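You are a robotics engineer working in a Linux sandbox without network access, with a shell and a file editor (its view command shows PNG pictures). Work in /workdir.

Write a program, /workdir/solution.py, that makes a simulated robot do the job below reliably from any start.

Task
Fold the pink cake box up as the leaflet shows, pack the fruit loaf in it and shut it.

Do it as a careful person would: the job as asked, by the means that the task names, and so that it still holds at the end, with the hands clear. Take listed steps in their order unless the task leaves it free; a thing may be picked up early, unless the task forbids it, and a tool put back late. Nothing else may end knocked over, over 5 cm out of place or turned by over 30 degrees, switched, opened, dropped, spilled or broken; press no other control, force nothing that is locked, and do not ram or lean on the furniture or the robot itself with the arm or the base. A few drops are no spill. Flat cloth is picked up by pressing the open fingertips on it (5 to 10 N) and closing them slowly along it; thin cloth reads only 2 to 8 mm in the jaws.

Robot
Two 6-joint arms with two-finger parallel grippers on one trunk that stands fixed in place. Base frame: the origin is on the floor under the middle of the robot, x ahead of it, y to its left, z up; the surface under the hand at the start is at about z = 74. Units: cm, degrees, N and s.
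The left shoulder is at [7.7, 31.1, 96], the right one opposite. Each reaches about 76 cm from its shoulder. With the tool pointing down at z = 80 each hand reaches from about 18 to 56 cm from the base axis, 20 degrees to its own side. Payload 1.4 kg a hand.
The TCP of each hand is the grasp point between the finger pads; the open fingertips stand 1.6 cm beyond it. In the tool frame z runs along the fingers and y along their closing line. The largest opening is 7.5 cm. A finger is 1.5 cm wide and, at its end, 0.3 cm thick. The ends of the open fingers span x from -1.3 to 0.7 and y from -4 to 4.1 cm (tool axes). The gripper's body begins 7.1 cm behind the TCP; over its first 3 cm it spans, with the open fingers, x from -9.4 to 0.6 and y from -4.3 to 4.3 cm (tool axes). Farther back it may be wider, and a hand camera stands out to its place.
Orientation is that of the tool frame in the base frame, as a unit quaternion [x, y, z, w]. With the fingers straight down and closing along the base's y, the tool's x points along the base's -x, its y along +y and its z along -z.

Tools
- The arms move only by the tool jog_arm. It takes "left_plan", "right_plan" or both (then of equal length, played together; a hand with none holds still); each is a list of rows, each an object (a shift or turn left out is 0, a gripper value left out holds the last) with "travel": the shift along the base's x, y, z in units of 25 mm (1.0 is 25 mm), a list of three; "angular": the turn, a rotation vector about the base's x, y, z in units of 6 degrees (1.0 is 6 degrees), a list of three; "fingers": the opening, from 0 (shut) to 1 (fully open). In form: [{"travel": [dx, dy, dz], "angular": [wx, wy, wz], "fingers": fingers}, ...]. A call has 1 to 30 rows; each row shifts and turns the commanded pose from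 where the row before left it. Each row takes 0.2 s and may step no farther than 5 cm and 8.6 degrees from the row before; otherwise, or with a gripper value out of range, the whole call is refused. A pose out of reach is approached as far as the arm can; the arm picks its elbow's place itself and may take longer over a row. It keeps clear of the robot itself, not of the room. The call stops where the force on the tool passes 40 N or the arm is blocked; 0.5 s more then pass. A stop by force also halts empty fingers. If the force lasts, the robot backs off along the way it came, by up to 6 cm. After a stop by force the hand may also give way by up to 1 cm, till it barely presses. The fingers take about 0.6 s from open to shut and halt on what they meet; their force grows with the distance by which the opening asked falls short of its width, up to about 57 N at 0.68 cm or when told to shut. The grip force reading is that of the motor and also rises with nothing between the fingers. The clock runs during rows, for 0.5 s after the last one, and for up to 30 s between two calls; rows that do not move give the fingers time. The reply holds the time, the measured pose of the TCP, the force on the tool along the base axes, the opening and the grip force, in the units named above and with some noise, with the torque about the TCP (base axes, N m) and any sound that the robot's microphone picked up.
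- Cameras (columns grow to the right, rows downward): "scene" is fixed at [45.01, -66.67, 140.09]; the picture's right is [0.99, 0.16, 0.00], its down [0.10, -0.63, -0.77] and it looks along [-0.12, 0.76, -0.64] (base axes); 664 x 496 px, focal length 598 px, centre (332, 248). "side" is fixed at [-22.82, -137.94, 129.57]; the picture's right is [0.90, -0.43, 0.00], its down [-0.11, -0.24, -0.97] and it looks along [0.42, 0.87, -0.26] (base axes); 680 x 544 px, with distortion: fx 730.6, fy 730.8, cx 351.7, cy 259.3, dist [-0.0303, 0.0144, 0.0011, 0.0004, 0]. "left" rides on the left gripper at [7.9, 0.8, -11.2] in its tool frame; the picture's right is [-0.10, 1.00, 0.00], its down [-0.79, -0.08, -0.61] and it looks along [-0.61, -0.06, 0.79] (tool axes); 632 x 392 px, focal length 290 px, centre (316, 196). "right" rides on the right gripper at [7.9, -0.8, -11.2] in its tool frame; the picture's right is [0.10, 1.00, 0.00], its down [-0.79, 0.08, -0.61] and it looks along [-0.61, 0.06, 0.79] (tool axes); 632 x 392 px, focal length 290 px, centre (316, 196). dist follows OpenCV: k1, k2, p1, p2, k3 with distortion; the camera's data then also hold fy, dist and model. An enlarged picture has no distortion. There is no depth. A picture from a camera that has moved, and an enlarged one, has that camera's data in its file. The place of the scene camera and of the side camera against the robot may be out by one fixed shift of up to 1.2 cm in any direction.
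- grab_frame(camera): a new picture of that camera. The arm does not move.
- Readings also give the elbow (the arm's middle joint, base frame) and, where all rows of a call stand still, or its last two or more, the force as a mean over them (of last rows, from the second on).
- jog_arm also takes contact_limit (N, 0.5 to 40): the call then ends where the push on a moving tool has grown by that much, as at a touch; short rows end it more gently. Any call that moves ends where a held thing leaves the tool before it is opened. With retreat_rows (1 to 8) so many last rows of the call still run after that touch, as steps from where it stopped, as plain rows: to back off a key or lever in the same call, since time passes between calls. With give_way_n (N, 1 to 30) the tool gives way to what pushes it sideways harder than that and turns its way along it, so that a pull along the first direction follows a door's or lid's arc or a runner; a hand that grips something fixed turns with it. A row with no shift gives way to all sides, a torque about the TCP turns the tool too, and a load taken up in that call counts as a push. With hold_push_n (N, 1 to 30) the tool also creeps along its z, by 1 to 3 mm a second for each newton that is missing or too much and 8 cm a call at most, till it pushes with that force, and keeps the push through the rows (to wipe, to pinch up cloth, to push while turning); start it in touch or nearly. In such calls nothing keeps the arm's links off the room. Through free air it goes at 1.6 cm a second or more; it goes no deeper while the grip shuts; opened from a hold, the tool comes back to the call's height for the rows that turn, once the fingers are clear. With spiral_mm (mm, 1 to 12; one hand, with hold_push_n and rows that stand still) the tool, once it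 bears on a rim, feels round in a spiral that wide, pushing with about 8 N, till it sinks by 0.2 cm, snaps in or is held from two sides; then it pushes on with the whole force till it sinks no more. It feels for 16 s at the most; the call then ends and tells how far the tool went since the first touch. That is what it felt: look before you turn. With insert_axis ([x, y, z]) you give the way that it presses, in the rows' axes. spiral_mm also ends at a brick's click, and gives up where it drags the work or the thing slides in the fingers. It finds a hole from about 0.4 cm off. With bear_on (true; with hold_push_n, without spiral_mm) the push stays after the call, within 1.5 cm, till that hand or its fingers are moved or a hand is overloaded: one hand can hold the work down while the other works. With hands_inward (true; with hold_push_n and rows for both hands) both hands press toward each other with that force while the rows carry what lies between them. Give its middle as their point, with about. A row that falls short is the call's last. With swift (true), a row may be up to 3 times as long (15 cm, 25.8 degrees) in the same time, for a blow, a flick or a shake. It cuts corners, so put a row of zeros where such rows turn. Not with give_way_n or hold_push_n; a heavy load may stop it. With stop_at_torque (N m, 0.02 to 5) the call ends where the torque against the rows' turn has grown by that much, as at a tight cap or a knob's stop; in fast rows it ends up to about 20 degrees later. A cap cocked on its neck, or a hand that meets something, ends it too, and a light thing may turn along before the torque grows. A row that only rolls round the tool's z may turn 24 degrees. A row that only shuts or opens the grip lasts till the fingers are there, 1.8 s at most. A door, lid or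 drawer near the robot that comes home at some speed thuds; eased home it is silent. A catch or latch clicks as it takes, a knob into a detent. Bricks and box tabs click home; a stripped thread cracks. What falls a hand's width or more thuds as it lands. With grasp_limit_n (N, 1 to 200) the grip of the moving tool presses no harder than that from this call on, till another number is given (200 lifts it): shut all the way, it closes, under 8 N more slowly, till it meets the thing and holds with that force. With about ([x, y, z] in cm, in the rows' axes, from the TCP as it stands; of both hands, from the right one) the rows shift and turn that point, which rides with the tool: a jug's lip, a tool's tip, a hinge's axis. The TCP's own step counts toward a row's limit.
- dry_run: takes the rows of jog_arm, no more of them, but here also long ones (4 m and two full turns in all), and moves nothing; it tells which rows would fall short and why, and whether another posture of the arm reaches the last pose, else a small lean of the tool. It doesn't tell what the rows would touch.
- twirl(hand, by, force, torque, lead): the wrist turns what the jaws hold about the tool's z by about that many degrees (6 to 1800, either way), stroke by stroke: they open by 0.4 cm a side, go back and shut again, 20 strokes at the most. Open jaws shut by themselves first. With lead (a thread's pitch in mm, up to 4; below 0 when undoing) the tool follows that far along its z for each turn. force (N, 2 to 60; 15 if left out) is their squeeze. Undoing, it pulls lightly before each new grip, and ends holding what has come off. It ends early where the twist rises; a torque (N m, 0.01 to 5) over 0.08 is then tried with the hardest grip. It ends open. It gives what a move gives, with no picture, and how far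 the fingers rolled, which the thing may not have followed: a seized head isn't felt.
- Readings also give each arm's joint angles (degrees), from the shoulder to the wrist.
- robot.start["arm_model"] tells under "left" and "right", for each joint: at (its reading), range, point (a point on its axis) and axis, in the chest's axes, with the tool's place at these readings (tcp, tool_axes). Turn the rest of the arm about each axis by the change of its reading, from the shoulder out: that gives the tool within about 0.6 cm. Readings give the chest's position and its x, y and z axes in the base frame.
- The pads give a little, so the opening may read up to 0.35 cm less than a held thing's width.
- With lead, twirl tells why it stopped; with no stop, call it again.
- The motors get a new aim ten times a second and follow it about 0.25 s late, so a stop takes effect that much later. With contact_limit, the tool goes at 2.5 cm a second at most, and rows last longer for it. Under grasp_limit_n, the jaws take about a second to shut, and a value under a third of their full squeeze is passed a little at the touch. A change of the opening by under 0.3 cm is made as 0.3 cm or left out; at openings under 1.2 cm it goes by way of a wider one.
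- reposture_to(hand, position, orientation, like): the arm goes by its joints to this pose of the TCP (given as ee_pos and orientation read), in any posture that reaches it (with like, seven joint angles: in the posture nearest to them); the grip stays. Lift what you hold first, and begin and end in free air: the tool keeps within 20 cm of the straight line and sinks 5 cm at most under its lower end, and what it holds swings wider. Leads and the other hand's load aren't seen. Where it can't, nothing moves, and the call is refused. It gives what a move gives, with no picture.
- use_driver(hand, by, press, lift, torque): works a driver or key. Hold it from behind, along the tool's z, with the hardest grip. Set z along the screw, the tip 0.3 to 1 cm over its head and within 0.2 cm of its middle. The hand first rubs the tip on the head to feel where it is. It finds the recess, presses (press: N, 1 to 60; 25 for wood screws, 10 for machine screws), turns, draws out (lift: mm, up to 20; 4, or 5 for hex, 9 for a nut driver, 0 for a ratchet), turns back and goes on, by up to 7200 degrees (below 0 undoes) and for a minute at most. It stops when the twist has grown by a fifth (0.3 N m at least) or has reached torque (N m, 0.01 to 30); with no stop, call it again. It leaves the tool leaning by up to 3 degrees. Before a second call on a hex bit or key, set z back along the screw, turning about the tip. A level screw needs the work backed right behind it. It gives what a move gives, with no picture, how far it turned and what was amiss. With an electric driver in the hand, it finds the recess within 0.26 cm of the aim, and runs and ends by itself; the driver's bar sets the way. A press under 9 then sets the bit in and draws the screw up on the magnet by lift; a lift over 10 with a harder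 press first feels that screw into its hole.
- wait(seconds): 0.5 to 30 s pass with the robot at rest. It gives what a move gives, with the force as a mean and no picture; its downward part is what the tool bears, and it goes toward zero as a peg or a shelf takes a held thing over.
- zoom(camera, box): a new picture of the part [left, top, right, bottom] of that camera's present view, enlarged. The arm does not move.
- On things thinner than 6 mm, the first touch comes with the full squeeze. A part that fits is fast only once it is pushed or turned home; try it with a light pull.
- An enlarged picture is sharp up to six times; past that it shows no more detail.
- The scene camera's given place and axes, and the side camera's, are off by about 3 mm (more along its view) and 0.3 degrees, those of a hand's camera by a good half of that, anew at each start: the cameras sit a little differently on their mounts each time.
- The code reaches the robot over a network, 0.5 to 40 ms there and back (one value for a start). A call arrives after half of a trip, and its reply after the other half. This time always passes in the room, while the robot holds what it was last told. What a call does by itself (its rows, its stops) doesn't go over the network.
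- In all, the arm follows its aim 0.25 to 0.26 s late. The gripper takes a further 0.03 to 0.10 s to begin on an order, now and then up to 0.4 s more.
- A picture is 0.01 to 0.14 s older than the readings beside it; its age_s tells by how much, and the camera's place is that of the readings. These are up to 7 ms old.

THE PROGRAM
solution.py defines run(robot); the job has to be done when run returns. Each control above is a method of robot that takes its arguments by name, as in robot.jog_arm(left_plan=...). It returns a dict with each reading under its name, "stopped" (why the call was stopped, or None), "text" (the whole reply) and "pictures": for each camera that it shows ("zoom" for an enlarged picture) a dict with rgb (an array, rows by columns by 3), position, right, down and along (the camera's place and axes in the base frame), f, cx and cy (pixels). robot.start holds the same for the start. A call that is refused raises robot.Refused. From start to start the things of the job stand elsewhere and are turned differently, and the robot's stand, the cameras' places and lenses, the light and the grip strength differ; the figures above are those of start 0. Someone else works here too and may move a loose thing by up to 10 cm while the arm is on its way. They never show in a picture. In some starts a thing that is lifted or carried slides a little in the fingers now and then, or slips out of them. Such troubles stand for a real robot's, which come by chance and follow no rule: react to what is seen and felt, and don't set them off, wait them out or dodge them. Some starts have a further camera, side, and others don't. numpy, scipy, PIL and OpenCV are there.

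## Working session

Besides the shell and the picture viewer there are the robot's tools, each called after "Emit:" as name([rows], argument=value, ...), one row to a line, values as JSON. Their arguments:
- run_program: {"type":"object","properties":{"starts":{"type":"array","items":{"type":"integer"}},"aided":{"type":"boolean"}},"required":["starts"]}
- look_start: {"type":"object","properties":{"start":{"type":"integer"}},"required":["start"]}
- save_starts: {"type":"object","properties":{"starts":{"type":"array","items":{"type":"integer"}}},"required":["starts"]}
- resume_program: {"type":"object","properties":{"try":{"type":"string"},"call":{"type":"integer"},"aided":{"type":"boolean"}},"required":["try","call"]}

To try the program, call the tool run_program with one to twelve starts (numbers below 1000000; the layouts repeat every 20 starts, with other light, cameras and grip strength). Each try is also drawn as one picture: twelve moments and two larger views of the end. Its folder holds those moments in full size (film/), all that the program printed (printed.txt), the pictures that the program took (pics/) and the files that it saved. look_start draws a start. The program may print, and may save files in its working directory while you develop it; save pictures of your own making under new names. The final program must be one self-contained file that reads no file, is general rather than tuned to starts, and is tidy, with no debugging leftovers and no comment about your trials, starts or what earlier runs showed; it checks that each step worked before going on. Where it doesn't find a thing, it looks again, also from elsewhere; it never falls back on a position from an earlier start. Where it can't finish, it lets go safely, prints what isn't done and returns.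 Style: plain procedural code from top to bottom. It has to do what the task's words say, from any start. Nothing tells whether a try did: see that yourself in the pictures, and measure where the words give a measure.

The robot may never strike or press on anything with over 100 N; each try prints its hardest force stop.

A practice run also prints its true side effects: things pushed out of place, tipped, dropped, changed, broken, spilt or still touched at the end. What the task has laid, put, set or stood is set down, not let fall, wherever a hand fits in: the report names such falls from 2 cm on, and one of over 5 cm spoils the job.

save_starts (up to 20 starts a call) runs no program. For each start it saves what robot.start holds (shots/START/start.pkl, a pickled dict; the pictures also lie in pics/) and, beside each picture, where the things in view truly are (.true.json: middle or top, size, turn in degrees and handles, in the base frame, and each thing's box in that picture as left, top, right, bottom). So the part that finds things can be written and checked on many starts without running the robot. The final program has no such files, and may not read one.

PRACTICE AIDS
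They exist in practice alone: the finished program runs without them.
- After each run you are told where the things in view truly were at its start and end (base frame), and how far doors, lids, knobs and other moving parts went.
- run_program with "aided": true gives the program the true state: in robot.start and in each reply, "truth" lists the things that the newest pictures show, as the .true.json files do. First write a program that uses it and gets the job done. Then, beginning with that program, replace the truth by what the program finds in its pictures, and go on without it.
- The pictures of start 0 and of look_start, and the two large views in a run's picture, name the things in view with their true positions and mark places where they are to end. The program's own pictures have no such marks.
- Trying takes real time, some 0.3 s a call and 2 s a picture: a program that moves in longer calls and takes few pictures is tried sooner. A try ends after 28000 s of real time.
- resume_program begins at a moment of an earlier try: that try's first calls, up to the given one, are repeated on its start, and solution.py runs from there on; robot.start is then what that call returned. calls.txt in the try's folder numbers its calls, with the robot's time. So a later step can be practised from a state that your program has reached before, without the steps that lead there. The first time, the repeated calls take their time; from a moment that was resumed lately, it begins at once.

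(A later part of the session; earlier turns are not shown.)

```bash
cd /workdir; ls runs | tail -15; ls tools
```

```text
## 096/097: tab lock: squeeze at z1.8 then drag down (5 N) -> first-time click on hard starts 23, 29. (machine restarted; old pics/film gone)
## 098: forced drop in front of box recovers (/tmp/drop.py, resume 095_start27 #319)
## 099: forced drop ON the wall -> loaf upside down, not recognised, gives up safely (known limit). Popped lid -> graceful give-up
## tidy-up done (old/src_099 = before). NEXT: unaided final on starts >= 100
095_start35
096_start23
097_start29
098_start27
099_start27
100_start100
100_start101
100_start102
100_start103
100_start104
100_start105
100_start106
100_start107
100_start108
100_start109
ab.py
base.py
bound.pkl
cl.sh
drop.py
gap.py
lid.py
m.py
mc.py
mock.py
mont.py
opt.py
rect.py
replay.py
selfc.py
selfc2.py
t_find.py
t_top.py
tune.py
```

```bash
cd /workdir
cat runs/100_start102/printed.txt; cat runs/100_start102/calls.txt | head -60; cat tools/mc.py; cat tools/tune.py | head -80
```

```text
Could not place the blank: the right hand does not reach [47.1 -2.2 77.6]. Not done: place the blank, fold the right side up, fold the left side up, turn the right front ear in, turn the left front ear in, fold and lock the front wall, turn the left back ear in, turn the right back ear in, fold the back wall up, fold the left wing in, fold the right wing in, fold the flap in, pack the loaf, shut the lid.
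1 2.4 s grab_frame
2 2.4 s grab_frame
3 2.4 s grab_frame
4 3.4 s jog_arm
5 5.5 s jog_arm
6 6.4 s jog_arm
7 7.3 s jog_arm
8 8.2 s jog_arm
9 8.2 s grab_frame
10 10.4 s jog_arm
11 14.3 s jog_arm
12 18.6 s jog_arm
13 19.8 s jog_arm
14 20.4 s jog_arm
15 22.0 s jog_arm
16 23.9 s jog_arm
17 23.9 s grab_frame
18 24.8 s jog_arm
19 27.9 s jog_arm
20 28.9 s jog_arm
21 31.6 s jog_arm
22 33.1 s jog_arm
23 35.0 s jog_arm
24 38.5 s jog_arm
25 40.8 s jog_arm
26 42.2 s jog_arm
27 45.1 s jog_arm
28 45.1 s grab_frame
29 45.1 s grab_frame
30 45.2 s grab_frame
31 45.2 s grab_frame
32 47.9 s jog_arm
33 49.4 s jog_arm
34 50.5 s jog_arm
35 51.2 s reposture_to
36 52.3 s jog_arm
37 53.0 s reposture_to
38 54.0 s jog_arm
39 55.3 s jog_arm
40 55.3 s grab_frame
41 55.3 s grab_frame
42 55.4 s grab_frame
43 55.4 s grab_frame
44 58.1 s jog_arm
45 59.6 s jog_arm
46 60.8 s jog_arm
47 61.5 s reposture_to
48 62.6 s jog_arm
49 63.3 s reposture_to
50 64.2 s jog_arm
51 65.5 s jog_arm
52 65.5 s grab_frame
53 65.6 s grab_frame
54 65.6 s grab_frame
55 65.6 s grab_frame
56 68.2 s jog_arm
57 69.7 s jog_arm
58 70.8 s jog_arm
59 71.6 s reposture_to
60 72.7 s jog_arm
# mc.py first last n : reach failures under random arm errors / box offsets
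exec(open('/workdir/tools/tune.py').read())
import collections,traceback
def check(*a,**k): pass
first,last,n=map(int,sys.argv[1:4]); seed=int(sys.argv[4]) if len(sys.argv)>4 else 0
rng=np.random.default_rng(seed); fails=collections.Counter()
_slide2=_slide
def slide_held(hand,*stops):
    _slide2(hand,*stops); S['x'][:3]+=rng.normal(size=3)*[0.35,0.35,1.2]
_expect=expect
def expect(spread,**c):
    _expect(spread,**c)
    if c.get('back')==47 or c.get('back')==43: S['x'][ANGLE_AT['back']]=rng.uniform(36,50)
saved=prepare(first); M['every']=10**6
for i in range(n):
    S.update(copy.deepcopy(saved[0])); S['reading']=dict(saved[1]); M['loaf']=saved[2]
    S['x'][17:59]=rng.normal(size=42)*np.sqrt(np.diag(S['P']))[17:59]
    for h in HANDS: take_over(h)
    for k,(what,f,a,_) in list(enumerate(STEPS))[first:last]:
        if k==3: S['x'][:3]=np.array(FOR_SIDES)+rng.uniform(-1,1,3)*[0.8,0.8,3]
        elif k>3: S['x'][:3]+=rng.normal(size=3)*[0.25,0.25,0.8]
        try: globals()[f.__name__](*a)
        except Failed as e:
            tb=[t for t in traceback.extract_tb(e.__traceback__) if t.name not in('g','move','travel','<module>','press','slide_held')]
            fails[(k,' '.join('%s:%d'%(t.name,t.lineno) for t in tb),str(e).split()[1])]+=1; break
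for k,v in sorted(fails.items()): print(v,k)
exec(open('/workdir/tools/base.py').read()); exec(open('/workdir/tools/mock.py').read())
import copy,ast
SRC=open('/workdir/src/task.py').read()
FUN={n.name:ast.get_source_segment(SRC,n) for n in ast.parse(SRC).body if isinstance(n,ast.FunctionDef)}
_say=say
def say(*a,**k): pass
_check=check
def check(q,w,c=''):
    _check(q,w,c)
    if not c:
        for h,ns in M.get('avoid',{}).items():
            T=forward(S['arm'][h],q[h]); F=frames()
            for n in ns: note('card',min(gap(a,T,PS[n],F[n]) for a in hand_solids(h,w[h]).values()),h[0]+n)
LIM['card']=0.5
def prepare(first,n=17):
    mock_start(n); M['every']=1000
    for what,f,a,_ in STEPS[:first]: globals()[f.__name__](*a)
    M['every']=2
    return copy.deepcopy({k:v for k,v in S.items() if k not in('robot','reading')}),dict(S['reading']),M['loaf']
def edit(*subs):
    src=dict(FUN)
    for f,a,b in subs:
        assert a in src[f],(f,a); src[f]=src[f].replace(a,b)
    for f in {s[0] for s in subs}: exec(src[f],globals())
def trial(saved,first,last,verbose=False,shift=(0,0,0)):
    S.update(copy.deepcopy(saved[0])); S['reading']=dict(saved[1]); M['loaf']=saved[2]; M['rep']={}; S['x'][:3]+=shift
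    try:
        for what,f,a,_ in STEPS[first:last]: globals()[f.__name__](*a)
    except Failed as e: return -10,str(e)
    r=sorted(((v[0]-LIM[k])*{'limit':0.3,'card':2}.get(k,1),k+' '+v[1]) for k,v in M['rep'][''].items())
    if verbose: print([(round(float(a),1),b) for a,b in r[:5]])
    return r[0][0]+0.2*min(r[1][0],1.5),r[0][1]
def search(f,x0,sd,n=100,seed=0):
    rng=np.random.default_rng(seed); x=np.array(x0,float); b=f(x); sd=np.array(sd,float)
    for i in range(n):
        y=x+sd*rng.normal(size=len(x))*(1-0.75*i/n); v=f(y)
        if v[0]>b[0]: x,b=y,v
    return x,b
```

```bash
cd /workdir && cat src/move.py
```

```text
# ---------------------------------------------------------------- moving the arms

TIP = np.array([0.0, 0.0, 1.6])
STIFFNESS = np.array([80.0, 80, 80, 10, 10, 10])


class Failed(Exception):
    """A step can't be done."""


def start_motion(robot):
    r = robot.start
    S.update(robot=robot, reading=r, arm={h: load_arm(r, h) for h in HANDS}, width={h: r[h + '_width'] for h in HANDS},
             lag={h: np.array([[0.45, 1.6, 1.1, 1.1, 0.45, 0.6], [-0.45, -1.9, -1.3, -1.3, -0.45, -0.6]]) for h in HANDS},
             clicks=0, loaded=False, again=False, command={}, goal={}, aim={}, way={}, run={}, push={}, strain={})
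    for h in HANDS:
        take_over(h)


def joints(hand):
    return inverse(S['arm'][hand], read_pose(S['reading'], hand), read_joints(S['reading'], hand))[0]


def take_over(hand):
    """Starts the hand's command afresh from where it stands."""
    S['command'][hand], S['goal'][hand] = joints(hand), joints(hand)
    S['aim'][hand], S['way'][hand], S['run'][hand] = tool(hand), np.zeros(6), np.zeros(6)
    S['push'][hand], S['strain'][hand] = np.zeros(3), np.zeros(6)


def anchor(hand):
    """Tells the robot a free hand's command as a whole pose: after a stop, rows would start from a pose that isn't known."""
    T, r = forward(S['arm'][hand], S['command'][hand]), S['reading']
    S['reading'] = S['robot'].reposture_to(hand=hand, position=T[:3, 3].tolist(), like=list(r[hand + '_joint angles']),
                                           orientation=Rot.from_matrix(T[:3, :3]).as_quat().tolist())


def strain(hand, q, force, ref):
    """By how many degrees the soft joints must be led for a point of the hand to push with a force."""
    T, J, _ = forward(S['arm'][hand], q, True)
    torque = np.degrees(J[:3]).T @ force + J[3:].T @ np.cross(T[:3, :3] @ ref, force)
    return np.degrees(torque / 100 / STIFFNESS)


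def solve(hand, T, q):
    """The joint readings at which the hand truly has this pose, or None."""
    arm = S['arm'][hand]
    for _ in range(3):
        last = q
        q, miss = inverse(arm, nudged(T, -error_basis(hand, q) @ S['x'][ERROR_AT[hand]]), q)
        if np.abs(q - last).max() < 1:
            break
    room = np.minimum(q - arm['range'][:, 0], arm['range'][:, 1] - q)
    return q if miss < 0.01 and (room > [3, 3, 8, 3, 3, 3]).all() else None


def between(A, B, t):
    return pose(Rot.from_rotvec(t * rotvec(B[:3, :3] @ A[:3, :3].T), degrees=True).as_matrix() @ A[:3, :3],
                A[:3, 3] + t * (B[:3, 3] - A[:3, 3]))


def rows_between(hand, start, end, count=None):
    """The equal rows from one joint command to another; as few as the step limits allow unless a count is given."""
    A, B = forward(S['arm'][hand], start), forward(S['arm'][hand], end)
    shift, spin = B[:3, 3] - A[:3, 3], rotvec(B[:3, :3] @ A[:3, :3].T)
    n = count or int(max(np.linalg.norm(shift) / 4.8, np.linalg.norm(spin) / 8.4)) + 1
    return [{'travel': (shift / n / 2.5).tolist(), 'angular': (spin / n / 6).tolist()} for _ in range(n)]


def send(commands, widths, **options):
    """Plays joint commands ({hand: list}) and finger openings ({hand: list}) as rows.
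    The robot stops whenever card or cake leaves a grip, or a soft arm sways about its aim; then the rest is played
    and the caller checks the outcome."""
    count, done, stops = len(next(iter(commands.values()))), 0, 0
    commands = {h: commands.get(h, [S['command'][h]] * count) for h in HANDS}
    while done < count:
        rows, steps, last = {h: [] for h in HANDS}, [], dict(S['command'])
        for i in range(done, count):
            n = max(len(rows_between(h, last[h], commands[h][i])) for h in HANDS)
            if steps and len(steps) + n > 30:
                break
            for h in HANDS:
                fingers = {'fingers': float(np.clip(widths[h][i] / 7.5, 0, 1))} if h in widths else {}
                rows[h] += [{**row, **fingers} for row in rows_between(h, last[h], commands[h][i], n)]
                last[h] = commands[h][i]
            steps += [i] * n
        r = S['reading'] = S['robot'].jog_arm(left_plan=rows['left'], right_plan=rows['right'], **options)
        S['clicks'] += sum(line.count('click') for line in r['text'].splitlines() if line.startswith('heard'))
        trouble = r['stopped'] or next((k + ': ' + str(r[k]) for k in r if 'out of reach' in k), None)
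        if not trouble:
            S['command'], done = last, steps[-1] + 1
            continue
        row = re.search(r'row (\d+)', trouble)
        done = steps[min(int(row[1]), len(steps)) - 1 if row else -1]
        behind = max(np.linalg.norm(forward(S['arm'][h], commands[h][done])[:3, 3] - r[h + '_ee_pos']) for h in HANDS)
        if 'left the tool' in trouble and stops < 6 or 'was blocked;' in trouble and behind < 2.5 and not stops:
            S['command'], stops = {h: joints(h) for h in HANDS}, stops + 1
        else:
            for h in HANDS:
                take_over(h)
            raise Failed(trouble)
    S['width'].update({h: w[-1] for h, w in widths.items()})


def follow(goals, widths=None, strains=None, free=False, rest=1, **options):
    """Leads the arms through joint goals, each command ahead of its goal by the joint's friction."""
    commands, widths = {}, {h: list(w) + [w[-1]] * rest for h, w in (widths or {}).items()}
    for h, path in goals.items():
        commands[h], c = [], S['command'][h]
        for q, lead in zip(path, strains[h] if strains else np.zeros((len(path), 6))):
            d = q - S['goal'][h]
            give = d + 0.05 * (lead - S['strain'][h])
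            way = np.where(np.abs(give) > 0.01, np.sign(give), S['way'][h])
            c = np.where(way == S['way'][h], c + d - S['strain'][h], q + np.where(way > 0, *S['lag'][h])) + lead
            S['strain'][h] = lead
            S['run'][h] = np.where(way == S['way'][h], S['run'][h], 0) + np.abs(d)
            S['goal'][h], S['way'][h] = q, way
            commands[h].append(c)
        commands[h] += [c] * rest
    send(commands, widths, **options)
    for h in goals if free else ():
        lead = S['command'][h] - joints(h)
        for j in np.nonzero(S['run'][h] > 1.5)[0]:
            lag = S['lag'][h][int(S['way'][h][j] < 0)]
            lag[j] += 0.4 * np.clip(lead[j] - lag[j], -1, 1)


def move(paths, speed=12.0, width=None, push=None, ref=TIP, **options):
    """Moves the hands together along straight lines through true poses ({hand: pose or list}).
    width and push give a hand's opening, and the force that its point ref is to exert, at each pose."""
    paths = {h: [S['aim'][h]] + (p if isinstance(p, list) else [p]) for h, p in paths.items()}
    goals, widths = {h: [] for h in paths}, {h: [] for h in width or {}}
    jaws = {h: [S['width'][h]] + list(np.broadcast_to(w, len(paths[h]) - 1)) for h, w in (width or {}).items()}
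    forces = {h: np.vstack([S['push'][h], np.broadcast_to((push or {}).get(h, np.zeros(3)), (len(p) - 1, 3))])
              for h, p in paths.items()}
    strains = {h: [] for h in paths}
    for k in range(len(next(iter(paths.values()))) - 1):
        far = max(max(np.linalg.norm(p[k + 1][:3, 3] - p[k][:3, 3]) / (0.2 * speed), np.linalg.norm(forces[h][k + 1] - forces[h][k]) / 4,
                      np.linalg.norm(rotvec(p[k + 1][:3, :3] @ p[k][:3, :3].T)) / min(7.0, 1.2 * speed)) for h, p in paths.items())
        n = max(1, int(far + 0.999))
        for h, p in paths.items():
            for t in np.arange(1, n + 1) / n:
                q = solve(h, between(p[k], p[k + 1], t), goals[h][-1] if goals[h] else S['goal'][h])
                if q is None:
                    raise Failed('the %s hand does not reach %s' % (h, p[k + 1][:3, 3].round(1)))
                goals[h].append(q)
                strains[h].append(strain(h, q, forces[h][k] + t * (forces[h][k + 1] - forces[h][k]), ref))
                if h in widths:
                    widths[h].append(jaws[h][k] + t * (jaws[h][k + 1] - jaws[h][k]))
    for h, p in paths.items():
        S['aim'][h], S['push'][h] = p[-1], forces[h][-1]
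    follow(goals, widths, strains, **options)


def settle(*hands, within=0.1):
    """Corrects free hands till they are where they are meant to be."""
    for _ in range(3):
        commands = {}
        for h in hands:
            T, A = tool(h), S['aim'][h]
            if np.linalg.norm(apply(T, TIP) - apply(A, TIP)) > within or np.linalg.norm(rotvec(T[:3, :3] @ A[:3, :3].T)) > 1.2:
                q = solve(h, A, S['goal'][h])
                if q is None:
                    continue
                miss = q - joints(h)
                way = np.where(np.abs(miss) > 0.08, np.sign(miss), S['way'][h])
                c = np.where(way == S['way'][h], S['command'][h] + miss, q + np.where(way > 0, *S['lag'][h]) + S['strain'][h])
                S['goal'][h], S['way'][h], S['run'][h] = q, way, np.zeros(6)
                commands[h] = [c] * 2
        if not commands:
            return
        send(commands, {})


def grip(rest=3, **widths):
    """Sets the openings of hands that stand still. Before a hand opens, its arm stops straining."""
    options = {k: widths.pop(k) for k in list(widths) if k not in HANDS}
    slack = {h: [joints(h)] for h, w in widths.items() if w > S['width'][h]}
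    if slack:
        send(slack, {})
    for h in slack:
        S['way'][h], S['strain'][h], S['push'][h] = np.zeros(6), np.zeros(6), np.zeros(3)
    send({h: [S['command'][h]] * rest for h in widths}, {h: [w] * rest for h, w in widths.items()}, **options)


def swing(hand, x, y):
    """The azimuth from the hand's shoulder to a place."""
    foot = S['arm'][hand]['point'][0]
    return np.degrees(np.arctan2(y - foot[1], x - foot[0]))


def posture(hand, T):
    """Joint readings for a pose, whatever the arm's present posture."""
    for roll in (0, -80, 80):
        q = solve(hand, T, np.array([swing(hand, *T[:2, 3]), 30, 90, 50, 90, roll]))
        if q is not None:
            return q
    return None


def reaches(hand, *poses):
    return all(posture(hand, T) is not None for T in poses)


def travel(targets, height=8.0, width=None, speed=18.0):
    """Takes free hands up, over at a height above the table (or as high as they reach), and down to poses."""
    def lifted(hand, T):
        lift = max(0.0, TABLE + height - apply(T, TIP)[2])
        return next((raised(T, dz) for dz in np.linspace(lift, 0, 8) if reaches(hand, raised(T, dz))), T)
    for h, T in targets.items():
        if not reaches(h, T):
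            raise Failed('the %s hand does not reach %s' % (h, T[:3, 3].round(1)))
    move({h: lifted(h, S['aim'][h]) for h in targets}, speed, free=True)
    above = {h: lifted(h, T) for h, T in targets.items()}
    ends = {h: posture(h, T) for h, T in above.items()}
    n = int(max(np.abs((q - S['goal'][h]) / [4, 4, 5, 6, 6, 7]).max() for h, q in ends.items())) + 1
    follow({h: np.linspace(S['goal'][h], q, n + 1)[1:] for h, q in ends.items()},
           {h: np.linspace(S['width'][h], w, n + 1)[1:] for h, w in (width or {}).items()}, free=True)
    S['aim'].update(above)
    if any(not np.allclose(above[h], T) for h, T in targets.items()):
        move(targets, min(speed, 10), free=True)


def wait(seconds):
    S['reading'] = S['robot'].wait(seconds=seconds)


def hand_at(point, facing, lean=0.0, toward=0.0, ref=TIP, frame=None):
    """The tool pose, in the box's frame, with its point ref at the given point (z from the table), its camera side
    turned to the azimuth facing, and its body leaning by lean degrees to the azimuth toward."""
    R = turn([-np.sin(np.radians(toward)), np.cos(np.radians(toward)), 0], lean) @ turn([0, 0, 1], facing) @ np.diag([1.0, -1, -1])
    return (box() if frame is None else frame) @ pose(R, np.asarray(point, float) - [0, 0, CARD / 2] - R @ ref)


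def raised(T, dz):
    return pose(p=[0, 0, dz]) @ T


def tip(hand, ref=TIP):
    """Where a point of the hand is, in the box's frame with z from the table."""
    return apply(np.linalg.inv(box()) @ tool(hand), ref) + [0, 0, CARD / 2]
```

```bash
cd /workdir && sed -n 1,330p src/task.py
```

```text
# ---------------------------------------------------------------- handling the box

DOWN = np.array([0.0, 0.0, -1.0])
# Where the box is brought (x, y, yaw) for both hands to reach each fold.
FOR_SIDES, FOR_FRONT, FOR_BACK, FOR_LID = (39, -0.5, -90), (37.5, -5, 0), (36, -11, 0), (33, -2.3, -3)
FOR_BACK_EAR = {-1: (41, -9, -2), 1: FOR_BACK}
FOR_WING = {-1: (48.5, -10, 18), 1: (37, -13, 31)}
JAWS = 5.0


def other(hand):
    return HANDS[hand == 'left']


def named(part, s):
    return part + ('R' if s > 0 else 'L')


def cos(deg):
    return np.cos(np.radians(deg))


def sin(deg):
    return np.sin(np.radians(deg))


def require(fact, trouble):
    if not fact:
        raise Failed(trouble)


def opening(hand):
    return S['reading'][hand + '_width']


def sided(s, point, facing, lean=0.0, toward=0.0, **options):
    """hand_at for the box's right side (s = 1), or its mirror image for the left (s = -1)."""
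    if s < 0:
        point, facing, toward = np.array(point, float) * [-1, 1, 1], 180 - facing, 180 - toward
    return hand_at(point, facing, lean, toward, **options)


def over(x, y, z, facing=180.0, lean=0.0, toward=0.0):
    """hand_at in the base frame."""
    return hand_at([x, y, z], facing, lean, toward, frame=pose(p=[0, 0, TABLE + CARD / 2]))


def aside(hand):
    return over(30, 24 if hand == 'left' else -28, 15)


def pinch_card(hand, what):
    grip(4, **{hand: 0})
    require(opening(hand) > 0.08, 'the fingers missed ' + what)


def press(hand, T, force):
    """Holds the card down with the shut fingertips."""
    move({hand: raised(T, 0.6)}, 6, free=True)
    move({hand: [T, T]}, 3, push={hand: [0 * DOWN, force * DOWN]})


def let_go(hand, dz):
    T = S['aim'][hand]
    move({hand: [T, raised(T, dz)]}, 8)
    loosen((0.3, 1))


def is_at(place, slack=1.0):
    return np.linalg.norm(S['x'][:2] - place[:2]) < slack and abs(wrap(S['x'][2] - place[2])) < 3 * slack


def find_box(views=(), **ranges):
    """Looks for the box from above, with all cameras, and from other places if it isn't seen."""
    if views and locate_box(views):
        return
    high = 5 * (angle('back') > 15 or 'back' in ranges)
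    for x, y, z in ((32, np.clip(S['x'][1], -5, 8), 16), (27, 2, 20), (30, 12, 16), (37, -3, 16)):
        travel({'left': over(x - high, y + 14, max(z, 16 + high), 180, 3 * high, 120), 'right': over(x, y - 14 - high, z)}, z + high)
        if locate_box([grab(name) for name in S['robot'].start['pictures']], **ranges):
            return
    raise Failed('the box is not to be seen')


def drag(tracks, force=11.0):
    """Presses shut fingertips on the card and draws it along: {hand: points on the table}."""
    paths = {h: [over(*p, CARD, 155 if h == 'left' else 180) for p in t] for h, t in tracks.items()}
    travel({h: raised(p[0], 1.7) for h, p in paths.items()}, 9, width={h: 0 for h in tracks})
    move({h: [p[0], p[0]] for h, p in paths.items()}, 3, push={h: [0 * DOWN, force * DOWN] for h in tracks})
    pushes = {}
    for h, t in tracks.items():
        d = np.diff(t, axis=0)
        pull = np.c_[0.56 * d / np.maximum(np.linalg.norm(d, axis=1), 0.05)[:, None], -np.ones(len(d))] * force
        pushes[h] = np.vstack([pull[0], pull])
    move(paths, 7, push=pushes)
    move({h: [p[-1], p[-1], raised(p[-1], 4)] for h, p in paths.items()}, 8,
         push={h: [force / 2 * DOWN, 0 * DOWN, 0 * DOWN] for h in tracks})


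def place_blank():
    """Drags the flat blank to where both hands can work on it, turning it where it is clear of the things around."""
    middle = np.array([0, 3.0, 0])
    for drags in range(12):
        if is_at(FOR_SIDES, 1 + 0.1 * drags):
            return
        centre, here, yaw = S['x'][:2].copy(), apply(box(), middle)[:2], S['x'][2]
        spin = wrap(FOR_SIDES[2] - yaw)
        there = apply(box_frame(*FOR_SIDES), middle)[:2] if abs(spin) < 35 else np.array([38.0, 2] if spin > 0 else [37.0, -1])
        if np.linalg.norm(centre - [38, 1]) > 8:
            hand = 'left' if centre[1] > 0 else 'right'
            start, spin = centre + [np.clip(31 - centre[0], 0, 6), 0], 0.0
            shift = np.array([min(38 - centre[0], 41 - start[0]), np.clip(centre[1], -3, 2) - centre[1]])
            there = here + shift
            travel({other(hand): aside(other(hand))})
            drag({hand: np.linspace(start, start + shift / 0.9, 5)})
        else:
            spin = np.clip(spin, -50, 50)
            lead, steps = np.radians(spin / 0.8), np.linspace(0, 1, 7)[:, None]
            spokes = (centre - here) @ [1, 1j] + 2.5 + np.array([10.5j, -10.5j]) * np.exp(-0.5j * lead)
            drag({h: here + steps * (there - here) / 0.85 + (spoke * np.exp(1j * lead * steps)).view(float)
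                  for h, spoke in zip(HANDS, spokes)})
        S['x'][:3] = *(there - turn([0, 0, 1], yaw + spin)[:2, :2] @ middle[:2]), yaw + spin
        find_box()
    raise Failed('the blank does not come to the working place')


def slide_held(hand, *stops):
    """Slides the gripped box through places (x, y, yaw) on the table."""
    hold = np.linalg.inv(box()) @ S['aim'][hand]
    stops = np.vstack([[*S['x'][:2], stops[0][2] + wrap(S['x'][2] - stops[0][2])], stops])
    move({hand: [box_frame(*p) @ hold for a, b in zip(stops, stops[1:]) for p in np.linspace(a, b, 5)[1:]]}, 8, free=True)
    settle(hand)
    S['x'][:3] = stops[-1]
    loosen((0.6, 3))


def carry_by_side(s, *stops):
    """Takes the box by the top of a side and slides it through places."""
    hand = 'right' if s > 0 else 'left'

    def at(z):
        return sided(s, [7.65 + 4.5 * cos(angle(named('side', s))), -2, z], -90)
    travel({hand: at(8), other(hand): aside(other(hand))}, 9, width={hand: 3})
    look(hand)
    move({hand: [at(7.5), at(3.8)]}, 6, free=True)
    pinch_card(hand, 'the side')
    slide_held(hand, *stops)
    grip(**{hand: 3})
    move({hand: at(9)}, 8, free=True)
    look(hand)


def on_wall(z):
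    """The pose of a hand astride the front wall, its fingertips at a height."""
    return hand_at([-2.6, -4.75, z], 180)


def hold_front(place=None):
    """Grips the finished front wall with the right hand and brings the box to a place."""
    if not 0.6 < opening('right') < 1.2 or S['width']['right'] > 0:
        travel({'right': on_wall(8)}, 8, width={'right': 3})
        look('right')
        move({'right': [on_wall(7.5), on_wall(3.4)]}, 6, free=True)
        settle('right')
        grip(4, right=0)
        require(0.6 < opening('right') < 1.2, 'the fingers missed the front wall')
        loosen((0.2, 1))
    if place and not is_at(place):
        if angle('back') > 15:
            travel({'left': over(31, 16, 19, 180, 12, 120)}, 19)
        slide_held('right', place)
        look('right')


def leave_front():
    grip(right=3)
    move({'right': [on_wall(8), hand_at([-2.6, -21, 12], 180)]}, 12, free=True)


# ---------------------------------------------------------------- the leaflet's steps

def survey(**ranges):
    travel({'right': sided(1, [12, -4, 14], -85), 'left': sided(-1, [12, -4, 14], -85)})
    look('left', 'right', **ranges)


def ready_for_sides():
    standing = [s for s in (1, -1) if angle(named('side', s)) > 70]
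    if not is_at(FOR_SIDES, 1 if S['again'] else 2.2):
        carry_by_side(standing[0], FOR_SIDES) if standing else place_blank()


def holding_base(s, z):
    return sided(s, [-2.8, -3, z], -87, 21, 200)


def lift_side(s, hand, holder):
    """Breaks a flat side's crease: the pad of an open finger bears on the cut edge and carries it up by friction,
    while the other hand holds the base down."""
    ref = TIP - [0, 2 * s, 0]

    def at(x, z):
        return sided(s, [7.65 + x, -3.4, z], -90, 15, 0, ref=ref)
    travel({holder: holding_base(s, 7), hand: at(5.95, 7)}, 8, width={holder: 0, hand: 4})
    look('left', 'right')
    move({holder: holding_base(s, 2), hand: at(5.95, 2)}, 8, free=True)
    press(holder, holding_base(s, 0.25), 21)
    out, held = s * box()[:3, 0], S['push'][holder]
    move({hand: [at(5.95, 0)] * 2}, 3, push={hand: [0 * DOWN, 4 * DOWN]}, ref=ref)
    move({hand: at(5.3, 0), holder: S['aim'][holder]}, 1, push={hand: 3 * DOWN - 16 * out, holder: held + 7.3 * out}, ref=ref)
    path, forces = [], []
    for a in np.linspace(0, 60, 11)[1:]:
        along, normal = cos(a) * out - sin(a) * DOWN, -sin(a) * out - cos(a) * DOWN
        path.append(at(5.3 * cos(a) + 0.1 * sin(a), CARD / 2 + 5.3 * sin(a) - 0.1 * cos(a)))
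        forces.append(-np.interp(a, [24, 60], [16, 11]) * along + np.interp(a, [0, 12, 30], [0, 2.6, 5]) * normal)
    move({hand: path}, 3, push={hand: forces}, ref=ref, rest=10)
    move({hand: at(5.3, 5.3), holder: S['aim'][holder]}, push={holder: held}, ref=ref)


def fold_side(s):
    """Lifts a side, pushes it well past upright and holds it there, so that it springs back to upright."""
    name, hand = named('side', s), 'right' if s > 0 else 'left'
    holder = other(hand)

    def at(x, z):
        return sided(s, [x, -3, z], -90, 40, 0) @ hinge(TIP, [0, 1, 0], -20)
    if angle(name) > 76:
        return
    ready_for_sides()
    if angle(name) < 14:
        lift_side(s, hand, holder)
    else:
        travel({holder: holding_base(s, 2), hand: at(14.2, 4.5)}, 8, width={holder: 0, hand: 0})
        press(holder, holding_base(s, 0.25), 22)
    move({hand: [at(14.2, 4.5), at(14.2, 0.9)]}, width={hand: 0}, free=True)
    turns = (11, 25, 45, 65, 85, 105, 122, 133, 139)
    arc = [at(7.65 + r * cos(a), CARD / 2 + r * sin(a)) for a, r in zip(turns, np.interp(turns, [85, 139], [4.1, 3.3]))]
    forces = [np.interp(a, [11, 45, 105, 139], [0, 2, 2, 10]) * box()[:3, :3] @ [-s * sin(a), 0, cos(a)] for a in turns]
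    move({hand: arc}, 7, push={hand: forces})
    wait(12)
    move({hand: arc[-2:3:-1] + [at(10.5, 6.5)]}, 8)
    expect(6, **{name: 85, named('fear', s): -6, named('bear', s): -6})
    let_go(holder, 6)
    survey(**{name: (0, 110)})
    require(angle(name) > 76, 'the side stays at %.0f degrees' % angle(name))


def fold_front_ear(s):
    """Takes a front ear by its top and turns it in, past square, as it springs back."""
    name, hand = named('fear', s), 'right' if s > 0 else 'left'
    holder, now = other(hand), angle(name)

    def at(a, z=3.4, place=None):
        place = a if place is None else place
        return sided(s, [7.65 - 3.7 * sin(place), -4.82 - 3.7 * cos(place), z], 90 - a, 25, 90 - a)

    def spot(z):
        return sided(s, [-3.1, 9.4, z], -108, 17, 194)
    if now > 74:
        return
    ready_for_sides()
    first = max(now, next((a for a in range(30, 70, 3) if reaches(hand, at(a - 3, 8, 0), at(a - 3, 3.4, a))), 70))
    travel({holder: spot(7), hand: at(first, 7.5, now)}, 8, width={holder: 0, hand: 7.5})
    look('left', 'right')
    move({holder: spot(2), hand: at(first, 7, now)}, 8, free=True)
    press(holder, spot(0.25), 16)
    move({hand: at(first, place=now)}, 6, free=True)
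    move({hand: at(first)}, 3, width={hand: 1.5})
    pinch_card(hand, 'the ear')
    move({hand: [at(a) for a in np.linspace(first, 150, 11)[1:]]}, 5)
    wait(8)
    move({hand: [at(a) for a in np.linspace(150, 90, 6)[1:]]}, 6)
    grip(**{hand: 2})
    expect(6, **{name: 88})
    move({hand: at(90, 8)}, 8)
    let_go(holder, 6)
    travel({holder: sided(s, [-12, 2, 14], -95)})
    survey(**{name: (-40, 110)})
    require(angle(name) > 74, 'the ear stays at %.0f degrees' % angle(name))


def turn_to_front():
    if not is_at(FOR_FRONT, 1 if S['again'] else 2):
        carry_by_side(1, *[p for p in ((35, -5, -80), (33, -6, -15)) if p[2] > wrap(S['x'][2])], FOR_FRONT)
    require(is_at(FOR_FRONT, 2), 'the box slipped in the fingers')


def pusher(y, z, width=0.0, lean=40.0):
    """The pose in which the inner fingertip is at this place before the front wall, the hand leaning outward."""
    return hand_at([-2.6, y, z], 180, lean, -90, TIP + [0, width / 2, 0])


def tipped(deg):
    """The box's frame when it is tipped forward over its front crease."""
    return box() @ hinge([0, -5.2, -CARD / 2], [1, 0, 0], deg)


def crease_front():
    """Tips the tray forward by an ear, which bends the front crease against the table and leaves the front wall raised."""
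    def at(z):
        return hand_at([-4.2, -4.82, z], 180)
    turn_to_front()
    travel({'right': at(8), 'left': aside('left')}, 9, width={'right': 3})
    look('right')
    move({'right': [at(7.5), at(2.8)]}, 6, free=True)
    pinch_card('right', 'the ear')
    path = [tipped(deg) @ np.linalg.inv(box()) @ S['aim']['right'] for deg in np.linspace(0, 55, 6)]
    move({'right': path}, 8, push={'right': 8 * DOWN})
    wait(4)
    move({'right': path[-2::-1]}, 8, push={'right': np.outer([6, 4, 2, 1, 0], DOWN)})
    grip(right=2)
    move({'right': [at(8), at(10)]}, 8, free=True)
    expect(6, front=25)
    loosen((0.5, 2))


def roll_front():
    """Pushes the front wall upright, then rolls the inner wall over with one finger while the other backs the wall.
    The finger pushes close to the two creases, so that the strip between them bends over first."""
    def roll(a, top, r, lean, force):
        y = -5.15 + 0.68 * sin(top) + r * sin(a) - CARD / 2 * cos(a)
        z = 5.44 + 0.68 * cos(top) + r * cos(a) + CARD / 2 * sin(a)
        width = (y + 5.3) / cos(lean) + np.interp(a, [90, 135], [1, 0])
        move({'right': pusher(y, z, width, lean)}, 2, width={'right': width},
             push={'right': force * box()[:3, :3] @ [0, max(0, cos(a)), -sin(a)]})
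        expect(4, front=90, top=top, inner=a - top)

    def spot(z):
```

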